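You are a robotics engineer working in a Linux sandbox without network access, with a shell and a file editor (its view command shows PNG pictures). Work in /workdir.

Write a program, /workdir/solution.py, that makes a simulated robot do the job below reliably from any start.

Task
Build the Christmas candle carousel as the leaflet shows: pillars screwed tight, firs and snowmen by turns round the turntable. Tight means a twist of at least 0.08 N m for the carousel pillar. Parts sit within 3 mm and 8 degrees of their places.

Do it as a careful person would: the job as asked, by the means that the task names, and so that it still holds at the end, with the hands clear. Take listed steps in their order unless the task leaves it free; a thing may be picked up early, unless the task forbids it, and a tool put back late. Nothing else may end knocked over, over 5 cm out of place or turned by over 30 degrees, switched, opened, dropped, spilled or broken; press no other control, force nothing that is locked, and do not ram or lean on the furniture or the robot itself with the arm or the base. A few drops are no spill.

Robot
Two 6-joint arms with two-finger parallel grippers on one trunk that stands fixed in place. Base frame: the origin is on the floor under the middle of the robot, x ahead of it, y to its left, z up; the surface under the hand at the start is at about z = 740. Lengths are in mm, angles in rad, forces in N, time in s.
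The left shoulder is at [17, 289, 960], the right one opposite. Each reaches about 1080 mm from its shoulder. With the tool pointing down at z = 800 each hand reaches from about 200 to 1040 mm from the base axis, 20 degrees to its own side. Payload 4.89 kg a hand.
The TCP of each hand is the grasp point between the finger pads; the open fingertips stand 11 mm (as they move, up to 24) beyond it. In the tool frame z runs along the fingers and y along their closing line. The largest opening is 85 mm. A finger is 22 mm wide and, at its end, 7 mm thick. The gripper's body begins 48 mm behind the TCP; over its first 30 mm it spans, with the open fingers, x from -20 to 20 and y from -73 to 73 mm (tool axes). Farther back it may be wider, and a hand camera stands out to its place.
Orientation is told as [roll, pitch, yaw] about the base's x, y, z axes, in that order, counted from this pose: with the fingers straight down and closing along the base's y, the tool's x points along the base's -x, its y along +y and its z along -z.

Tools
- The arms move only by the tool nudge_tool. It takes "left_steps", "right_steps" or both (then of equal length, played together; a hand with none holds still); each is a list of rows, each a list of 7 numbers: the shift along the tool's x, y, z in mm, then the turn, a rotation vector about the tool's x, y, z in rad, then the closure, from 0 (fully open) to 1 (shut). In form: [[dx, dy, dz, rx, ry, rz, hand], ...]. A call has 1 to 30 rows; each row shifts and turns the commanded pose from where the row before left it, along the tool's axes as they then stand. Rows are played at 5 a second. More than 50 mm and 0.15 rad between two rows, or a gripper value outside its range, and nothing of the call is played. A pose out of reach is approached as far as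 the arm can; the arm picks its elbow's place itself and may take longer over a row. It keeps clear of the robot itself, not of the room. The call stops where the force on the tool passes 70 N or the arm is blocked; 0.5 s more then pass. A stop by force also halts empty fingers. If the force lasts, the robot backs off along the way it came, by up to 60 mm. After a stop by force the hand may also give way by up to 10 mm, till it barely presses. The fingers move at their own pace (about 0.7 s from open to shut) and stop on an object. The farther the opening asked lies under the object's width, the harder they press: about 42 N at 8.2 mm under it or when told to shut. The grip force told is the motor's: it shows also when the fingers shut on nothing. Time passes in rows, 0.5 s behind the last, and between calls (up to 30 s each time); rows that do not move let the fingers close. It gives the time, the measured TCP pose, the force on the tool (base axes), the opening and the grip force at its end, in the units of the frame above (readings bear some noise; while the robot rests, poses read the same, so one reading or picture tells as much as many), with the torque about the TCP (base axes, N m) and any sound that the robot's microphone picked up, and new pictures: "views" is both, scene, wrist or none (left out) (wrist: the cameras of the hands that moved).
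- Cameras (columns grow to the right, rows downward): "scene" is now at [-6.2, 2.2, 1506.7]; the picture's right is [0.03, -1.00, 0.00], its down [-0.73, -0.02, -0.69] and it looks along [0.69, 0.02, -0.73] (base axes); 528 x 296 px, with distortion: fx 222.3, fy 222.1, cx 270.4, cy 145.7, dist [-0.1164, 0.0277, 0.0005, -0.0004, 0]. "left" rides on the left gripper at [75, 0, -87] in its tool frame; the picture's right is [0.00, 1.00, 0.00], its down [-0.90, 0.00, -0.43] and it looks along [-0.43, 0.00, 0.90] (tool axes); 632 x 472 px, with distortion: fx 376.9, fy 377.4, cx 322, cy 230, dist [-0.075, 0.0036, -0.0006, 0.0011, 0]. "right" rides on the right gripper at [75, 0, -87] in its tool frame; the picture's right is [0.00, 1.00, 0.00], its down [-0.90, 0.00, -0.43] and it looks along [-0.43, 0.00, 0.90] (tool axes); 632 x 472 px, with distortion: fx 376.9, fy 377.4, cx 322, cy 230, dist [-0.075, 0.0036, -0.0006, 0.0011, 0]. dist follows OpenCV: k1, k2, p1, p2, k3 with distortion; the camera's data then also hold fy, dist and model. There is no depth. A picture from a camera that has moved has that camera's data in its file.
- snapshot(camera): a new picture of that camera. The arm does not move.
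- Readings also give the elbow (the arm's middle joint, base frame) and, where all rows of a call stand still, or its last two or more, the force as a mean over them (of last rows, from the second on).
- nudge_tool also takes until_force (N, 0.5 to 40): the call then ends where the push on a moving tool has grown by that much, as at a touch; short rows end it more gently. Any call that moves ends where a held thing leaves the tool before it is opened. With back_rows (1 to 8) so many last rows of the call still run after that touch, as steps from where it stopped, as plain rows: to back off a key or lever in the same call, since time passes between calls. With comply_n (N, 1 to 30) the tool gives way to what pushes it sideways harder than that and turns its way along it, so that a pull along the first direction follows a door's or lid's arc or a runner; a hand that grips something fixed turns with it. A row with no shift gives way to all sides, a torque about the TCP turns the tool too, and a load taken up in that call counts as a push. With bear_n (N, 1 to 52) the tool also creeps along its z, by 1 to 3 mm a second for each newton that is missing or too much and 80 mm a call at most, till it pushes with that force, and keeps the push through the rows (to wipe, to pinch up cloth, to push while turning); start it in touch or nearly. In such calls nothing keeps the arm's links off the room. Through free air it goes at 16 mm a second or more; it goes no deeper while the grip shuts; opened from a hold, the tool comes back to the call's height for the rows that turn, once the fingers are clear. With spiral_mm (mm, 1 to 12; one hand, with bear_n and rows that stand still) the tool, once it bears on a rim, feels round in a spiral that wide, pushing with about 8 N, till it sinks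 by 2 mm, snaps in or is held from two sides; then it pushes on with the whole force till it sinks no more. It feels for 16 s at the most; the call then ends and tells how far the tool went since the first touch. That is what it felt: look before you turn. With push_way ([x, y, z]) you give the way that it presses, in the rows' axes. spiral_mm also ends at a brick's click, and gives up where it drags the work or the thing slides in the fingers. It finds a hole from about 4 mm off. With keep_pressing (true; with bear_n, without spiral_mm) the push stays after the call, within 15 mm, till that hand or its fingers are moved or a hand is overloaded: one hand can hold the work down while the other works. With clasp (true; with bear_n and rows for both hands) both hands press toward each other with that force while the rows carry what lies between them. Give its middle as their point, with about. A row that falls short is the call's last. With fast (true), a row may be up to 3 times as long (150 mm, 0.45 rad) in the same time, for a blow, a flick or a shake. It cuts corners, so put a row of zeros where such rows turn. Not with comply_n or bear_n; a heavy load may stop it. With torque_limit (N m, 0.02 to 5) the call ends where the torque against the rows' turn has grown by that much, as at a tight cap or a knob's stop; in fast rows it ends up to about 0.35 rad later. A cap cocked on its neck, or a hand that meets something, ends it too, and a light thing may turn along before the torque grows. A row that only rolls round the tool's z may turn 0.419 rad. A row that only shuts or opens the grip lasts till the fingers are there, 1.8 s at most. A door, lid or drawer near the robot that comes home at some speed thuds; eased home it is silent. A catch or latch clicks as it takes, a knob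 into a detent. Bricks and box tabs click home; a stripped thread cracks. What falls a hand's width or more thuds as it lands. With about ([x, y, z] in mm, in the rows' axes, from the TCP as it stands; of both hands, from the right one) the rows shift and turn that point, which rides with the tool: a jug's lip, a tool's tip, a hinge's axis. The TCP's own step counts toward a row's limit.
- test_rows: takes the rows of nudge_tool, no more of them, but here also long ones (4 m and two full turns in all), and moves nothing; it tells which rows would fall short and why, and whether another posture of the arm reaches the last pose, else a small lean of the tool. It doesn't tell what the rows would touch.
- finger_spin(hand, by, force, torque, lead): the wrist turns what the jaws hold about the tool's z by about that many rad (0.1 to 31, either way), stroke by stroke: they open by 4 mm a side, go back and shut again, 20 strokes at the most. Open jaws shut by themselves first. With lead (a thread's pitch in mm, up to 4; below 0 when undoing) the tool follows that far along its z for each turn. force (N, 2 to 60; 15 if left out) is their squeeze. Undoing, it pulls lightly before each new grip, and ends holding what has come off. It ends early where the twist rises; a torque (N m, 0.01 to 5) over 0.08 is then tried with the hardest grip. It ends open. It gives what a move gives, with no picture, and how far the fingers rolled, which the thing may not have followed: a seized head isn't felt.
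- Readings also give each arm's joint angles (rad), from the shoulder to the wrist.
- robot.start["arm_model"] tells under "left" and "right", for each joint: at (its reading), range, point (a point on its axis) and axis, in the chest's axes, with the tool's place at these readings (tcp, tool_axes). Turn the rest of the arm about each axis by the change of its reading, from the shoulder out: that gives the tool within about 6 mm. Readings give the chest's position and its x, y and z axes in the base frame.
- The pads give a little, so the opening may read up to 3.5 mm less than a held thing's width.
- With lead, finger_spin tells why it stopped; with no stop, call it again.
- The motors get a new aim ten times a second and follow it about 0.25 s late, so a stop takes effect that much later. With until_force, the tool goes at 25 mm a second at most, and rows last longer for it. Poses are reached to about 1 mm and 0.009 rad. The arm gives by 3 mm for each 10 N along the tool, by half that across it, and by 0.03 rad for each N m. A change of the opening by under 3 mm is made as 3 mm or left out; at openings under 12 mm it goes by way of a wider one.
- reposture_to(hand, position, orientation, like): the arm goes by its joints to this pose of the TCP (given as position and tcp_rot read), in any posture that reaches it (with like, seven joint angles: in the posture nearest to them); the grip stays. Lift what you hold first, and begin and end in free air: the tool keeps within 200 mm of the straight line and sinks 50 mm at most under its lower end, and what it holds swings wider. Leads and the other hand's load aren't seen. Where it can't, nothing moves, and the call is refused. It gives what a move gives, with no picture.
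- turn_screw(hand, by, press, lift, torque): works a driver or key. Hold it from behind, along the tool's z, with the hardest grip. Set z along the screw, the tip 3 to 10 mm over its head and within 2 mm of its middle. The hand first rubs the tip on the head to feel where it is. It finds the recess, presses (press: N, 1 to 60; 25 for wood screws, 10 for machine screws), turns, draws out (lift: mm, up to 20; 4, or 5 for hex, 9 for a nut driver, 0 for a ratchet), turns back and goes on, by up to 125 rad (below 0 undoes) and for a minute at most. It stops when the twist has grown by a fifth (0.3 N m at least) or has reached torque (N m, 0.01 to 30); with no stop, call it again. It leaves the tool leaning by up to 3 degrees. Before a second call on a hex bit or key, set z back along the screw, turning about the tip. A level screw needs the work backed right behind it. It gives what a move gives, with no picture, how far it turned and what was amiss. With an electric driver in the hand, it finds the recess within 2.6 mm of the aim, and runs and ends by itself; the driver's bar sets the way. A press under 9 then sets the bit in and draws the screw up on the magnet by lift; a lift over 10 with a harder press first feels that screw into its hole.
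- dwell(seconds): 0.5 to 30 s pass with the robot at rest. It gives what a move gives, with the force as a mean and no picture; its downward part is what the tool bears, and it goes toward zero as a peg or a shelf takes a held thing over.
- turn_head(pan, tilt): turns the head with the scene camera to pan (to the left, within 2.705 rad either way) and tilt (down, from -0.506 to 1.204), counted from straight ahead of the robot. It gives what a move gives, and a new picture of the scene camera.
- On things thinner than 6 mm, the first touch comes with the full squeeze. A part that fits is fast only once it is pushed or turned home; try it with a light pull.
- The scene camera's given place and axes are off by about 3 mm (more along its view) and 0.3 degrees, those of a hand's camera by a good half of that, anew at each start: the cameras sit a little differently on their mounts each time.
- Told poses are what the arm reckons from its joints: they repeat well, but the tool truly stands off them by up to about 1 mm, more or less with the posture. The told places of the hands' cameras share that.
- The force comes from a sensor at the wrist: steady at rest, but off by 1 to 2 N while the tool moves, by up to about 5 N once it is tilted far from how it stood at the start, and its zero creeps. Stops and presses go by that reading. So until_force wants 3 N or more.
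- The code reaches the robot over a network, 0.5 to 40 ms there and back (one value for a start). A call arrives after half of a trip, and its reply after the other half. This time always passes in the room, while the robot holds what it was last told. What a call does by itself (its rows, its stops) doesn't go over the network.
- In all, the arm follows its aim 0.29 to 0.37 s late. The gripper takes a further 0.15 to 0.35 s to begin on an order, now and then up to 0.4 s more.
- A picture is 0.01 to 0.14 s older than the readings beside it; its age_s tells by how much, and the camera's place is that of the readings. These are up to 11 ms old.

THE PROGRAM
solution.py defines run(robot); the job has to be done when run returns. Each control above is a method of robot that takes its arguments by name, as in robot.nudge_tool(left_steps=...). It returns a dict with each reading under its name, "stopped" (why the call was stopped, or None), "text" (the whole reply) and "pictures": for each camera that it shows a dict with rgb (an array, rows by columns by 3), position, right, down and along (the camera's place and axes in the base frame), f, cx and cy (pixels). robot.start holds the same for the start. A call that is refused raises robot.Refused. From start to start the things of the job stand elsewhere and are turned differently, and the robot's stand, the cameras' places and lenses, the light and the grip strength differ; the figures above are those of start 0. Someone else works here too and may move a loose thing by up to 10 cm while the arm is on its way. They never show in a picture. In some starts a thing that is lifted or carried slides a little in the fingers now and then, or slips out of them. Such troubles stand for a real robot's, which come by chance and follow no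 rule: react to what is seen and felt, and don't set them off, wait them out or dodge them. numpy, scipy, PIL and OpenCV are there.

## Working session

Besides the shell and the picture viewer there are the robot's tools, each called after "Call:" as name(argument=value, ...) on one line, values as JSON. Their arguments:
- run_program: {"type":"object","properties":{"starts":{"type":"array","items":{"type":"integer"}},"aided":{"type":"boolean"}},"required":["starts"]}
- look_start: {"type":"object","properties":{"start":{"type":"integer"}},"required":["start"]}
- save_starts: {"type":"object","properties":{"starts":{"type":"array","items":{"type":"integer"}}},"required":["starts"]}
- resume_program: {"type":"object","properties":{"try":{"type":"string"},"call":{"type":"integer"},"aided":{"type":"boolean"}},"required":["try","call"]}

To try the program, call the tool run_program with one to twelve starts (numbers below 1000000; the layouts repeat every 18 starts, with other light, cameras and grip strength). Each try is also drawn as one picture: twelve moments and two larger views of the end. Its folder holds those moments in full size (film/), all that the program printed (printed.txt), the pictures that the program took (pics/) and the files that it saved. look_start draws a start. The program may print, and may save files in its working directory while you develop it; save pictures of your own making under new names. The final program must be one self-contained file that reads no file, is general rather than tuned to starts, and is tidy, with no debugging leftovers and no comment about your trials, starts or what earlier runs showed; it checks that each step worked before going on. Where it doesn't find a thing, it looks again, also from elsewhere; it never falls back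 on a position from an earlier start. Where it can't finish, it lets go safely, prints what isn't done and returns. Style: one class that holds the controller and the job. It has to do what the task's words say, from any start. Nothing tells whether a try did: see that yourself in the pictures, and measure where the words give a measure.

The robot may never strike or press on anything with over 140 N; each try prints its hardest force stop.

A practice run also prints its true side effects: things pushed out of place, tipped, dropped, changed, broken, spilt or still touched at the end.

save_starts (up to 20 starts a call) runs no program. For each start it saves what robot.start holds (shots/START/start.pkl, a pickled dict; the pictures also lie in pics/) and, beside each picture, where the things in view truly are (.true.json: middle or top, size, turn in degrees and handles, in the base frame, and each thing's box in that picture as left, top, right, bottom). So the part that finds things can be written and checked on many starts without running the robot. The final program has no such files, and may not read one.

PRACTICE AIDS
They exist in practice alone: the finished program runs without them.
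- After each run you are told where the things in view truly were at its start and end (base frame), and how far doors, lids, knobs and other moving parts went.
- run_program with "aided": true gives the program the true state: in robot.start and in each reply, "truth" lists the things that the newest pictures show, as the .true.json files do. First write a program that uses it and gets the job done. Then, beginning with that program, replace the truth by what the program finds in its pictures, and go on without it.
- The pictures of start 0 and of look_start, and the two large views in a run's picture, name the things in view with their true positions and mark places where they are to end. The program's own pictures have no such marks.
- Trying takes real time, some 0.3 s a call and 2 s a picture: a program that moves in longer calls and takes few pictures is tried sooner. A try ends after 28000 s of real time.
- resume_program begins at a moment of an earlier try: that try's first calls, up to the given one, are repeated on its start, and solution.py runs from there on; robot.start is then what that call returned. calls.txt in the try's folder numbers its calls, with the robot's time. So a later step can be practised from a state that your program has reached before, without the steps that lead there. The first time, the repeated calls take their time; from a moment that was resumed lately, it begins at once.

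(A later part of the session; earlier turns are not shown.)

Call:
run_program(starts=[71,62,54,55,74,60,66,69,67,70,58,59], aided=true)

```text
start 71: the program ran to its end; ended at 1005 s after 458 calls; force stops 0; side effects: none; picture: runs/018_start71/film.png
truly, at the start (base frame, mm): carousel base middle [870.0, 59.0, 755.0], turned -97.0 degrees; finial middle [1024.0, -43.0, 754.0], turned -127.0 degrees; finial middle [728.0, 125.0, 754.0], turned -36.0 degrees; carousel turntable middle [915.0, -140.0, 835.0], turned -90.0 degrees; wooden fir middle [814.0, -98.0, 768.0], turned 126.0 degrees; wooden snowman middle [797.0, -224.0, 767.0], turned -118.0 degrees; wooden fir middle [890.0, -234.0, 768.0], turned 149.0 degrees; wooden snowman middle [1025.0, -122.0, 767.0], turned 79.0 degrees; carousel bridge middle [648.0, 55.0, 746.0], turned -80.0 degrees; fan wheel middle [749.0, 348.0, 760.0], turned 63.0 degrees; short candle middle [751.0, -70.0, 771.0], turned 51.0 degrees; short candle middle [664.0, -77.0, 771.0], turned 161.0 degrees; short candle middle [794.0, -268.0, 771.0], turned 108.0 degrees; short candle middle [746.0, -237.0, 771.0], turned 19.0 degrees; carousel pillar middle [835.0, 198.0, 814.0], turned -110.0 degrees; carousel pillar middle [962.0, 209.0, 814.0], turned -97.0 degrees
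truly, at the end (base frame, mm): carousel base middle [839.0, 47.0, 755.0], turned -106.0 degrees; finial middle [821.0, -17.0, 910.0], turned -74.0 degrees; finial middle [857.0, 110.0, 910.0], turned 53.0 degrees; carousel turntable middle [839.0, 47.0, 856.0], turned 163.0 degrees; wooden fir middle [871.0, 38.0, 794.0], turned -48.0 degrees; wooden snowman middle [849.0, 78.0, 793.0], turned -114.0 degrees; wooden fir middle [809.0, 56.0, 794.0], turned 139.0 degrees; wooden snowman middle [831.0, 16.0, 793.0], turned 161.0 degrees; carousel bridge middle [839.0, 46.0, 889.0], turned 74.0 degrees; fan wheel middle [839.0, 47.0, 951.0], turned 40.0 degrees; short candle middle [902.0, 82.0, 789.0], turned 80.0 degrees; short candle middle [874.0, -16.0, 789.0], turned 160.0 degrees; short candle middle [776.0, 11.0, 789.0], turned 124.0 degrees; short candle middle [804.0, 109.0, 789.0], turned 35.0 degrees; carousel pillar middle [857.0, 110.0, 833.0], turned -118.0 degrees; carousel pillar middle [821.0, -17.0, 833.0], turned -120.0 degrees
The carousel is built.

start 62: the program ran to its end; ended at 1137 s after 548 calls; force stops 0; side effects: none; picture: runs/018_start62/film.png
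truly, at the start (base frame, mm): carousel base middle [881.0, -52.0, 755.0], turned 162.0 degrees; finial middle [698.0, 90.0, 754.0], turned 60.0 degrees; finial middle [593.0, 48.0, 754.0], turned -117.0 degrees; carousel turntable middle [926.0, -241.0, 835.0], turned -87.0 degrees; wooden fir middle [681.0, -151.0, 768.0], turned 92.0 degrees; wooden snowman middle [599.0, -110.0, 767.0], turned 12.0 degrees; wooden fir middle [718.0, -284.0, 768.0], turned -71.0 degrees; wooden snowman middle [931.0, -379.0, 767.0], turned -27.0 degrees; carousel bridge middle [654.0, -57.0, 746.0], turned -1.0 degrees; fan wheel middle [658.0, 228.0, 760.0], turned 90.0 degrees; short candle middle [593.0, -264.0, 771.0], turned -39.0 degrees; short candle middle [659.0, -218.0, 775.0], turned 67.0 degrees; short candle middle [651.0, -298.0, 775.0], turned -96.0 degrees; short candle middle [606.0, -391.0, 771.0], turned 24.0 degrees; carousel pillar middle [792.0, 138.0, 814.0], turned -54.0 degrees; carousel pillar middle [957.0, 181.0, 814.0], turned -84.0 degrees
truly, at the end (base frame, mm): carousel base middle [880.0, -54.0, 755.0], turned 163.0 degrees; finial middle [817.0, -35.0, 910.0], turned -164.0 degrees; carousel turntable middle [880.0, -54.0, 856.0], turned -110.0 degrees; wooden fir middle [891.0, -24.0, 794.0], turned -62.0 degrees; wooden fir middle [869.0, -84.0, 794.0], turned -4.0 degrees; wooden snowman middle [850.0, -43.0, 793.0], turned -45.0 degrees; carousel bridge middle [880.0, -54.0, 889.0], turned -17.0 degrees; fan wheel middle [880.0, -54.0, 951.0], turned 67.0 degrees; short candle middle [847.0, 10.0, 789.0], turned -69.0 degrees; short candle middle [944.0, -20.0, 789.0], turned -85.0 degrees; short candle middle [914.0, -118.0, 789.0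], turned -14.0 degrees; short candle middle [816.0, -88.0, 789.0], turned 85.0 degrees; carousel pillar middle [817.0, -35.0, 833.0], turned -58.0 degrees; carousel pillar middle [943.0, -74.0, 833.0], turned -105.0 degrees; card holder middle [652.0, -279.0, 749.0], turned -95.0 degrees
Setback: the base is not where it was seen
Setback: the base is not where it was seen
The carousel is built.

start 54: the program ran to its end; ended at 843 s after 416 calls; force stops 0; side effects: none; picture: runs/018_start54/film.png
truly, at the start (base frame, mm): carousel base middle [713.0, -68.0, 755.0], turned -105.0 degrees; finial middle [848.0, 280.0, 754.0], turned -177.0 degrees; carousel turntable middle [820.0, -277.0, 835.0], turned 59.0 degrees; wooden fir middle [658.0, -224.0, 768.0], turned 178.0 degrees; wooden snowman middle [540.0, 68.0, 767.0], turned -154.0 degrees; wooden fir middle [639.0, -362.0, 768.0], turned -145.0 degrees; wooden snowman middle [665.0, -312.0, 767.0], turned -125.0 degrees; carousel bridge middle [560.0, -93.0, 746.0], turned -81.0 degrees; fan wheel middle [647.0, 215.0, 760.0], turned -32.0 degrees; short candle middle [612.0, -253.0, 771.0], turned 57.0 degrees; short candle middle [483.0, -311.0, 771.0], turned -29.0 degrees; short candle middle [545.0, -300.0, 775.0], turned -90.0 degrees; short candle middle [566.0, -406.0, 771.0], turned 83.0 degrees; carousel pillar middle [819.0, 123.0, 814.0], turned -89.0 degrees; carousel pillar middle [867.0, 177.0, 814.0], turned -54.0 degrees; card holder middle [545.0, -280.0, 749.0], turned -90.0 degrees
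truly, at the end (base frame, mm): carousel base middle [711.0, -68.0, 755.0], turned -107.0 degrees; finial middle [692.0, -132.0, 910.0], turned 78.0 degrees; finial middle [730.0, -4.0, 910.0], turned -124.0 degrees; carousel turntable middle [711.0, -68.0, 856.0], turned -15.0 degrees; wooden fir middle [743.0, -76.0, 794.0], turned -24.0 degrees; wooden snowman middle [720.0, -37.0, 793.0], turned 59.0 degrees; wooden fir middle [681.0, -60.0, 794.0], turned -153.0 degrees; wooden snowman middle [703.0, -99.0, 793.0], turned -78.0 degrees; carousel bridge middle [712.0, -68.0, 889.0], turned -106.0 degrees; fan wheel middle [712.0, -68.0, 951.0], turned -55.0 degrees; short candle middle [775.0, -33.0, 789.0], turned 57.0 degrees; short candle middle [677.0, -4.0, 789.0], turned -22.0 degrees; short candle middle [745.0, -131.0, 789.0], turned 45.0 degrees; short candle middle [648.0, -102.0, 789.0], turned 113.0 degrees; carousel pillar middle [730.0, -5.0, 833.0], turned -96.0 degrees; carousel pillar middle [692.0, -131.0, 833.0], turned -76.0 degrees
The carousel is built.

start 55: the program ran to its end; ended at 862 s after 419 calls; force stops 0; side effects: none; picture: runs/018_start55/film.png
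truly, at the start (base frame, mm): carousel base middle [821.0, 32.0, 755.0], turned -94.0 degrees; finial middle [681.0, 85.0, 754.0], turned 57.0 degrees; finial middle [854.0, 223.0, 754.0], turned -147.0 degrees; carousel turntable middle [898.0, -163.0, 835.0], turned -79.0 degrees; wooden fir middle [665.0, -53.0, 768.0], turned -138.0 degrees; wooden snowman middle [676.0, 164.0, 767.0], turned 75.0 degrees; wooden fir middle [846.0, -262.0, 768.0], turned 67.0 degrees; wooden snowman middle [668.0, 11.0, 767.0], turned -134.0 degrees; carousel bridge middle [572.0, 28.0, 746.0], turned -115.0 degrees; fan wheel middle [655.0, 409.0, 760.0], turned -15.0 degrees; short candle middle [745.0, -168.0, 771.0], turned -50.0 degrees; short candle middle [586.0, -142.0, 775.0], turned -101.0 degrees; short candle middle [696.0, -101.0, 771.0], turned -143.0 degrees; short candle middle [595.0, -282.0, 771.0], turned 49.0 degrees; carousel pillar middle [798.0, 177.0, 814.0], turned -73.0 degrees; carousel pillar middle [722.0, 252.0, 814.0], turned -83.0 degrees
truly, at the end (base frame, mm): carousel base middle [821.0, 34.0, 755.0], turned -95.0 degrees; finial middle [815.0, -32.0, 910.0], turned 111.0 degrees; finial middle [827.0, 99.0, 910.0], turned 122.0 degrees; carousel turntable middle [821.0, 34.0, 856.0], turned 175.0 degrees; wooden fir middle [853.0, 31.0, 794.0], turned 64.0 degrees; wooden snowman middle [824.0, 66.0, 793.0], turned -22.0 degrees; wooden fir middle [790.0, 37.0, 794.0], turned 68.0 degrees; wooden snowman middle [818.0, 2.0, 793.0], turned -37.0 degrees; carousel bridge middle [822.0, 34.0, 889.0], turned 84.0 degrees; fan wheel middle [822.0, 34.0, 951.0], turned -48.0 degrees; short candle middle [867.0, -21.0, 789.0], turned -80.0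 degrees; short candle middle [775.0, 90.0, 789.0], turned -69.0 degrees; short candle middle [876.0, 80.0, 789.0], turned -98.0 degrees; short candle middle [766.0, -12.0, 789.0], turned 72.0 degrees; carousel pillar middle [827.0, 100.0, 833.0], turned -81.0 degrees; carousel pillar middle [815.0, -32.0, 833.0], turned -105.0 degrees
The carousel is built.

start 74: the program ran to its end; ended at 842 s after 421 calls; force stops 0; side effects: none; picture: runs/018_start74/film.png
truly, at the start (base frame, mm): carousel base middle [781.0, 58.0, 755.0], turned -3.0 degrees; finial middle [595.0, -12.0, 754.0], turned -86.0 degrees; finial middle [588.0, 99.0, 754.0], turned -78.0 degrees; carousel turntable middle [753.0, -132.0, 835.0], turned 65.0 degrees; wooden fir middle [636.0, -29.0, 768.0], turned -8.0 degrees; wooden snowman middle [745.0, -231.0, 767.0], turned 26.0 degrees; wooden fir middle [642.0, -274.0, 768.0], turned -156.0 degrees; wooden snowman middle [650.0, -111.0, 767.0], turned 33.0 degrees; carousel bridge middle [517.0, 49.0, 746.0], turned -85.0 degrees; fan wheel middle [620.0, 294.0, 760.0], turned 75.0 degrees; short candle middle [511.0, -92.0, 775.0], turned -94.0 degrees; short candle middle [649.0, -166.0, 771.0], turned 89.0 degrees; short candle middle [650.0, -201.0, 771.0], turned 9.0 degrees; short candle middle [567.0, -263.0, 771.0], turned -154.0 degrees; carousel pillar middle [846.0, 220.0, 814.0], turned -123.0 degrees; carousel pillar middle [765.0, 282.0, 814.0], turned -127.0 degrees
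truly, at the end (base frame, mm): carousel base middle [783.0, 56.0, 755.0], turned -4.0 degrees; finial middle [849.0, 52.0, 910.0], turned -64.0 degrees; finial middle [717.0, 61.0, 910.0], turned -71.0 degrees; carousel turntable middle [783.0, 56.0, 856.0], turned 88.0 degrees; wooden fir middle [784.0, 89.0, 794.0], turned -120.0 degrees; wooden snowman middle [751.0, 58.0, 793.0], turned 13.0 degrees; wooden fir middle [782.0, 24.0, 794.0], turned -74.0 degrees; wooden snowman middle [815.0, 55.0, 793.0], turned -131.0 degrees; carousel bridge middle [783.0, 57.0, 889.0], turned -4.0 degrees; fan wheel middle [783.0, 57.0, 951.0], turned 60.0 degrees; short candle middle [736.0, 111.0, 789.0], turned -124.0 degrees; short candle middle [838.0, 104.0, 789.0], turned 44.0 degrees; short candle middle [830.0, 2.0, 789.0], turned 114.0 degrees; short candle middle [728.0, 9.0, 789.0], turned -94.0 degrees; carousel pillar middle [848.0, 52.0, 833.0], turned -129.0 degrees; carousel pillar middle [717.0, 61.0, 833.0], turned -141.0 degrees
The carousel is built.

start 60: the program ran to its end; ended at 927 s after 455 calls; force stops 0; side effects: none; picture: runs/018_start60/film.png
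truly, at the start (base frame, mm): carousel base middle [781.0, 51.0, 755.0], turned 178.0 degrees; finial middle [520.0, -90.0, 754.0], turned 76.0 degrees; finial middle [669.0, 306.0, 754.0], turned 59.0 degrees; carousel turntable middle [797.0, -220.0, 835.0], turned -52.0 degrees; wooden fir middle [637.0, -130.0, 768.0], turned 101.0 degrees; wooden snowman middle [481.0, -136.0, 767.0], turned 81.0 degrees; wooden fir middle [650.0, -333.0, 768.0], turned -131.0 degrees; wooden snowman middle [655.0, -11.0, 767.0], turned 160.0 degrees; carousel bridge middle [600.0, 79.0, 746.0], turned -94.0 degrees; fan wheel middle [545.0, 279.0, 760.0], turned 11.0 degrees; short candle middle [574.0, -47.0, 771.0], turned 64.0 degrees; short candle middle [574.0, -175.0, 775.0], turned -91.0 degrees; short candle middle [552.0, -318.0, 771.0], turned -44.0 degrees; short candle middle [495.0, -268.0, 771.0], turned -120.0 degrees; carousel pillar middle [725.0, 220.0, 814.0], turned -87.0 degrees; carousel pillar middle [812.0, 304.0, 814.0], turned -58.0 degrees
truly, at the end (base frame, mm): carousel base middle [783.0, 50.0, 755.0], turned 176.0 degrees; finial middle [717.0, 55.0, 910.0], turned 73.0 degrees; finial middle [849.0, 46.0, 910.0], turned 58.0 degrees; carousel turntable middle [783.0, 50.0, 856.0], turned -93.0 degrees; wooden fir middle [785.0, 83.0, 794.0], turned -11.0 degrees; wooden snowman middle [751.0, 52.0, 793.0], turned 52.0 degrees; wooden fir middle [781.0, 19.0, 794.0], turned -39.0 degrees; wooden snowman middle [815.0, 49.0, 793.0], turned -50.0 degrees; carousel bridge middle [783.0, 50.0, 889.0], turned -4.0 degrees; fan wheel middle [783.0, 51.0, 951.0], turned -4.0 degrees; short candle middle [837.0, 98.0, 789.0], turned -26.0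 degrees; short candle middle [830.0, -4.0, 789.0], turned 6.0 degrees; short candle middle [729.0, 3.0, 789.0], turned 16.0 degrees; short candle middle [736.0, 105.0, 789.0], turned -143.0 degrees; carousel pillar middle [849.0, 46.0, 833.0], turned -96.0 degrees; carousel pillar middle [717.0, 55.0, 833.0], turned -81.0 degrees
Setback: the finial is not where it was seen
The carousel is built.

start 66: the program ran to its end; ended at 879 s after 451 calls; force stops 0; side effects: none; picture: runs/018_start66/film.png
truly, at the start (base frame, mm): carousel base middle [768.0, -32.0, 755.0], turned 96.0 degrees; finial middle [574.0, 67.0, 754.0], turned 55.0 degrees; finial middle [512.0, 97.0, 754.0], turned -166.0 degrees; carousel turntable middle [781.0, -241.0, 835.0], turned 138.0 degrees; wooden fir middle [624.0, -176.0, 768.0], turned -140.0 degrees; wooden snowman middle [667.0, -434.0, 767.0], turned -110.0 degrees; wooden fir middle [660.0, -322.0, 768.0], turned 168.0 degrees; wooden snowman middle [653.0, -275.0, 767.0], turned -47.0 degrees; carousel bridge middle [589.0, -55.0, 746.0], turned -123.0 degrees; fan wheel middle [657.0, 208.0, 760.0], turned -162.0 degrees; short candle middle [576.0, -168.0, 771.0], turned 89.0 degrees; short candle middle [557.0, -283.0, 775.0], turned -96.0 degrees; short candle middle [499.0, -202.0, 771.0], turned 161.0 degrees; short candle middle [524.0, -429.0, 771.0], turned -158.0 degrees; carousel pillar middle [810.0, 104.0, 814.0], turned -114.0 degrees; carousel pillar middle [866.0, 178.0, 814.0], turned -111.0 degrees
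truly, at the end (base frame, mm): carousel base middle [768.0, -28.0, 755.0], turned 95.0 degrees; finial middle [774.0, -94.0, 910.0], turned 124.0 degrees; finial middle [763.0, 38.0, 910.0], turned 132.0 degrees; carousel turntable middle [768.0, -28.0, 856.0], turned 94.0 degrees; wooden fir middle [800.0, -25.0, 794.0], turned 46.0 degrees; wooden snowman middle [766.0, 4.0, 793.0], turned -171.0 degrees; wooden fir middle [736.0, -30.0, 794.0], turned 176.0 degrees; wooden snowman middle [770.0, -60.0, 793.0], turned 95.0 degrees; carousel bridge middle [768.0, -29.0, 889.0], turned -85.0 degrees; fan wheel middle [768.0, -28.0, 951.0], turned 147.0 degrees; short candle middle [823.0, -75.0, 789.0], turned 59.0 degrees; short candle middle [721.0, -84.0, 789.0], turned -66.0 degrees; short candle middle [814.0, 27.0, 789.0], turned 176.0 degrees; short candle middle [713.0, 18.0, 789.0], turned -166.0 degrees; carousel pillar middle [774.0, -94.0, 833.0], turned -126.0 degrees; carousel pillar middle [763.0, 38.0, 833.0], turned -126.0 degrees
Setback: the fan is not where it was seen
The carousel is built.

start 69: the program ran to its end; ended at 901 s after 444 calls; force stops 0; side effects: none; picture: runs/018_start69/film.png
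truly, at the start (base frame, mm): carousel base middle [828.0, -21.0, 755.0], turned 180.0 degrees; finial middle [634.0, 21.0, 754.0], turned -47.0 degrees; finial middle [942.0, 271.0, 754.0], turned -25.0 degrees; carousel turntable middle [867.0, -249.0, 835.0], turned -6.0 degrees; wooden fir middle [819.0, -156.0, 768.0], turned -122.0 degrees; wooden snowman middle [792.0, -431.0, 767.0], turned 174.0 degrees; wooden fir middle [763.0, -185.0, 768.0], turned -145.0 degrees; wooden snowman middle [770.0, -379.0, 767.0], turned -30.0 degrees; carousel bridge middle [747.0, 141.0, 746.0], turned 0.0 degrees; fan wheel middle [677.0, 272.0, 760.0], turned 19.0 degrees; short candle middle [749.0, -140.0, 771.0], turned 113.0 degrees; short candle middle [645.0, -210.0, 775.0], turned -90.0 degrees; short candle middle [635.0, -352.0, 771.0], turned 34.0 degrees; short candle middle [697.0, -334.0, 771.0], turned -128.0 degrees; carousel pillar middle [922.0, 148.0, 814.0], turned -121.0 degrees; carousel pillar middle [863.0, 262.0, 814.0], turned -91.0 degrees
truly, at the end (base frame, mm): carousel base middle [828.0, -19.0, 755.0], turned 177.0 degrees; finial middle [894.0, -23.0, 910.0], turned -78.0 degrees; finial middle [762.0, -16.0, 910.0], turned -26.0 degrees; carousel turntable middle [828.0, -19.0, 856.0], turned -3.0 degrees; wooden fir middle [830.0, 13.0, 794.0], turned 131.0 degrees; wooden snowman middle [796.0, -17.0, 793.0], turned -177.0 degrees; wooden fir middle [826.0, -51.0, 794.0], turned -124.0 degrees; wooden snowman middle [860.0, -21.0, 793.0], turned 148.0 degrees; carousel bridge middle [828.0, -19.0, 889.0], turned -3.0 degrees; fan wheel middle [828.0, -19.0, 951.0], turned -7.0 degrees; short candle middle [881.0, 29.0, 789.0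], turned 53.0 degrees; short candle middle [876.0, -73.0, 789.0], turned 0.0 degrees; short candle middle [775.0, -68.0, 789.0], turned 101.0 degrees; short candle middle [780.0, 35.0, 789.0], turned 172.0 degrees; carousel pillar middle [894.0, -23.0, 833.0], turned -131.0 degrees; carousel pillar middle [762.0, -16.0, 833.0], turned -112.0 degrees
The carousel is built.

start 67: the program ran to its end; ended at 1106 s after 539 calls; force stops 0; side effects: none; picture: runs/018_start67/film.png
truly, at the start (base frame, mm): carousel base middle [822.0, 53.0, 755.0], turned -5.0 degrees; finial middle [528.0, -16.0, 754.0], turned -15.0 degrees; finial middle [676.0, -38.0, 754.0], turned 48.0 degrees; carousel turntable middle [846.0, -209.0, 835.0], turned 77.0 degrees; wooden fir middle [597.0, -67.0, 768.0], turned -61.0 degrees; wooden snowman middle [786.0, -78.0, 767.0], turned 92.0 degrees; wooden fir middle [650.0, -243.0, 768.0], turned 180.0 degrees; wooden snowman middle [541.0, -281.0, 767.0], turned 163.0 degrees; carousel bridge middle [617.0, 86.0, 746.0], turned -132.0 degrees; fan wheel middle [641.0, 382.0, 760.0], turned 175.0 degrees; short candle middle [671.0, -165.0, 771.0], turned 87.0 degrees; short candle middle [734.0, -117.0, 771.0], turned 172.0 degrees; short candle middle [542.0, -195.0, 771.0], turned -150.0 degrees; short candle middle [684.0, -335.0, 771.0], turned 85.0 degrees; carousel pillar middle [758.0, 240.0, 814.0], turned -61.0 degrees; carousel pillar middle [875.0, 187.0, 814.0], turned -109.0 degrees
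truly, at the end (base frame, mm): carousel base middle [823.0, 54.0, 755.0], turned -10.0 degrees; finial middle [758.0, 66.0, 910.0], turned 8.0 degrees; finial middle [887.0, 43.0, 910.0], turned 71.0 degrees; carousel turntable middle [823.0, 54.0, 856.0], turned -8.0 degrees; wooden fir middle [827.0, 86.0, 794.0], turned 140.0 degrees; wooden snowman middle [855.0, 50.0, 793.0], turned -119.0 degrees; wooden fir middle [818.0, 23.0, 794.0], turned -107.0 degrees; wooden snowman middle [791.0, 59.0, 793.0], turned 147.0 degrees; carousel bridge middle [823.0, 54.0, 889.0], turned 170.0 degrees; fan wheel middle [823.0, 54.0, 951.0], turned 152.0 degrees; short candle middle [864.0, -5.0, 789.0], turned 168.0 degrees; short candle middle [882.0, 96.0, 789.0], turned 95.0 degrees; short candle middle [781.0, 114.0, 789.0], turned -175.0 degrees; short candle middle [764.0, 13.0, 789.0], turned 143.0 degrees; carousel pillar middle [758.0, 66.0, 833.0], turned -75.0 degrees; carousel pillar middle [888.0, 43.0, 833.0], turned -129.0 degrees
Setback: the pillar slipped out
Setback: the turntable slipped out
Setback: the right hand was stopped on its way
The carousel is built.

start 70: the program ran to its end; ended at 938 s after 455 calls; force stops 0; side effects: none; picture: runs/018_start70/film.png
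truly, at the start (base frame, mm): carousel base middle [824.0, -50.0, 755.0], turned 174.0 degrees; finial middle [934.0, 140.0, 754.0], turned 104.0 degrees; finial middle [600.0, 21.0, 754.0], turned 30.0 degrees; carousel turntable middle [794.0, -233.0, 835.0], turned -42.0 degrees; wooden fir middle [584.0, -111.0, 768.0], turned -64.0 degrees; wooden snowman middle [743.0, -390.0, 767.0], turned -122.0 degrees; wooden fir middle [755.0, -342.0, 768.0], turned 103.0 degrees; wooden snowman middle [707.0, -338.0, 767.0], turned -119.0 degrees; carousel bridge middle [656.0, -93.0, 746.0], turned 88.0 degrees; fan wheel middle [714.0, 207.0, 760.0], turned -96.0 degrees; short candle middle [563.0, -201.0, 771.0], turned -147.0 degrees; short candle middle [595.0, -158.0, 771.0], turned 173.0 degrees; short candle middle [562.0, -278.0, 771.0], turned -9.0 degrees; short candle middle [637.0, -392.0, 771.0], turned -68.0 degrees; carousel pillar middle [876.0, 91.0, 814.0], turned -108.0 degrees; carousel pillar middle [839.0, 198.0, 814.0], turned -96.0 degrees
truly, at the end (base frame, mm): carousel base middle [822.0, -68.0, 755.0], turned 159.0 degrees; finial middle [884.0, -92.0, 910.0], turned 90.0 degrees; finial middle [761.0, -44.0, 910.0], turned 30.0 degrees; carousel turntable middle [822.0, -68.0, 856.0], turned -23.0 degrees; wooden fir middle [835.0, -38.0, 794.0], turned -157.0 degrees; wooden snowman middle [793.0, -55.0, 793.0], turned 180.0 degrees; wooden fir middle [810.0, -97.0, 794.0], turned 176.0 degrees; wooden snowman middle [852.0, -81.0, 793.0], turned 36.0 degrees; carousel bridge middle [822.0, -69.0, 889.0], turned -21.0 degrees; fan wheel middle [822.0, -68.0, 951.0], turned -119.0 degrees; short candle middle [851.0, -134.0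, 789.0], turned -57.0 degrees; short candle middle [793.0, -2.0, 789.0], turned -94.0 degrees; short candle middle [756.0, -97.0, 789.0], turned -23.0 degrees; carousel pillar middle [884.0, -92.0, 833.0], turned -130.0 degrees; carousel pillar middle [761.0, -44.0, 833.0], turned -113.0 degrees; card holder middle [595.0, -280.0, 749.0], turned -90.0 degrees
The carousel is built.

start 58: the program ran to its end; ended at 984 s after 473 calls; force stops 0; side effects: none; picture: runs/018_start58/film.png
truly, at the start (base frame, mm): carousel base middle [713.0, 71.0, 755.0], turned -92.0 degrees; finial middle [817.0, 379.0, 754.0], turned 46.0 degrees; finial middle [830.0, 227.0, 754.0], turned -148.0 degrees; carousel turntable middle [835.0, -167.0, 835.0], turned 176.0 degrees; wooden fir middle [802.0, -79.0, 768.0], turned -152.0 degrees; wooden snowman middle [850.0, -48.0, 767.0], turned 59.0 degrees; wooden fir middle [714.0, -327.0, 768.0], turned -7.0 degrees; wooden snowman middle [498.0, -340.0, 767.0], turned -155.0 degrees; carousel bridge middle [532.0, 68.0, 746.0], turned 60.0 degrees; fan wheel middle [643.0, 335.0, 760.0], turned -109.0 degrees; short candle middle [725.0, -126.0, 771.0], turned 86.0 degrees; short candle middle [497.0, -147.0, 771.0], turned 132.0 degrees; short candle middle [609.0, -269.0, 771.0], turned -70.0 degrees; short candle middle [621.0, -359.0, 771.0], turned -128.0 degrees; carousel pillar middle [859.0, 99.0, 814.0], turned -60.0 degrees; carousel pillar middle [842.0, 165.0, 814.0], turned -89.0 degrees
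truly, at the end (base frame, mm): carousel base middle [705.0, 76.0, 755.0], turned -102.0 degrees; finial middle [691.0, 12.0, 910.0], turned -60.0 degrees; finial middle [719.0, 141.0, 910.0], turned 122.0 degrees; carousel turntable middle [705.0, 77.0, 856.0], turned 77.0 degrees; wooden fir middle [737.0, 70.0, 794.0], turned 2.0 degrees; wooden snowman middle [712.0, 108.0, 793.0], turned 161.0 degrees; wooden fir middle [674.0, 84.0, 794.0], turned -18.0 degrees; wooden snowman middle [698.0, 45.0, 793.0], turned -21.0 degrees; carousel bridge middle [705.0, 77.0, 889.0], turned 77.0 degrees; fan wheel middle [705.0, 77.0, 951.0], turned -134.0 degrees; short candle middle [766.0, 115.0, 789.0], turned -48.0 degrees; short candle middle [744.0, 16.0, 789.0], turned 146.0 degrees; short candle middle [666.0, 137.0, 789.0], turned -64.0 degrees; short candle middle [644.0, 37.0, 789.0], turned -106.0 degrees; carousel pillar middle [691.0, 12.0, 833.0], turned -77.0 degrees; carousel pillar middle [719.0, 141.0, 833.0], turned -98.0 degrees
Setback: the snowman slipped out
The carousel is built.

start 59: the program ran to its end; ended at 853 s after 419 calls; force stops 0; side effects: none; picture: runs/018_start59/film.png
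truly, at the start (base frame, mm): carousel base middle [792.0, -11.0, 755.0], turned -89.0 degrees; finial middle [801.0, 118.0, 754.0], turned -178.0 degrees; finial middle [949.0, 168.0, 754.0], turned -151.0 degrees; carousel turntable middle [931.0, -189.0, 835.0], turned -130.0 degrees; wooden fir middle [765.0, -133.0, 768.0], turned -89.0 degrees; wooden snowman middle [716.0, -430.0, 767.0], turned -52.0 degrees; wooden fir middle [776.0, -401.0, 768.0], turned 59.0 degrees; wooden snowman middle [865.0, -297.0, 767.0], turned 9.0 degrees; carousel bridge middle [644.0, -17.0, 746.0], turned -78.0 degrees; fan wheel middle [770.0, 385.0, 760.0], turned 175.0 degrees; short candle middle [730.0, -291.0, 771.0], turned -150.0 degrees; short candle middle [708.0, -209.0, 771.0], turned -44.0 degrees; short candle middle [590.0, -219.0, 771.0], turned 111.0 degrees; short candle middle [786.0, -314.0, 771.0], turned -83.0 degrees; carousel pillar middle [825.0, 229.0, 814.0], turned -91.0 degrees; carousel pillar middle [878.0, 226.0, 814.0], turned -62.0 degrees
truly, at the end (base frame, mm): carousel base middle [794.0, -10.0, 755.0], turned -93.0 degrees; finial middle [797.0, 56.0, 910.0], turned -174.0 degrees; carousel turntable middle [794.0, -10.0, 856.0], turned 176.0 degrees; wooden fir middle [826.0, -12.0, 794.0], turned 59.0 degrees; wooden snowman middle [796.0, 22.0, 793.0], turned -119.0 degrees; wooden fir middle [762.0, -8.0, 794.0], turned 67.0 degrees; wooden snowman middle [792.0, -42.0, 793.0], turned 106.0 degrees; carousel bridge middle [794.0, -10.0, 889.0], turned -93.0 degrees; fan wheel middle [794.0, -10.0, 951.0], turned 144.0 degrees; short candle middle [847.0, 38.0, 789.0], turned -134.0 degrees; short candle middle [841.0, -64.0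, 789.0], turned 98.0 degrees; short candle middle [740.0, -58.0, 789.0], turned 126.0 degrees; short candle middle [745.0, 44.0, 789.0], turned -113.0 degrees; carousel pillar middle [790.0, -76.0, 833.0], turned -110.0 degrees; carousel pillar middle [797.0, 56.0, 833.0], turned -68.0 degrees
The carousel is built.
```

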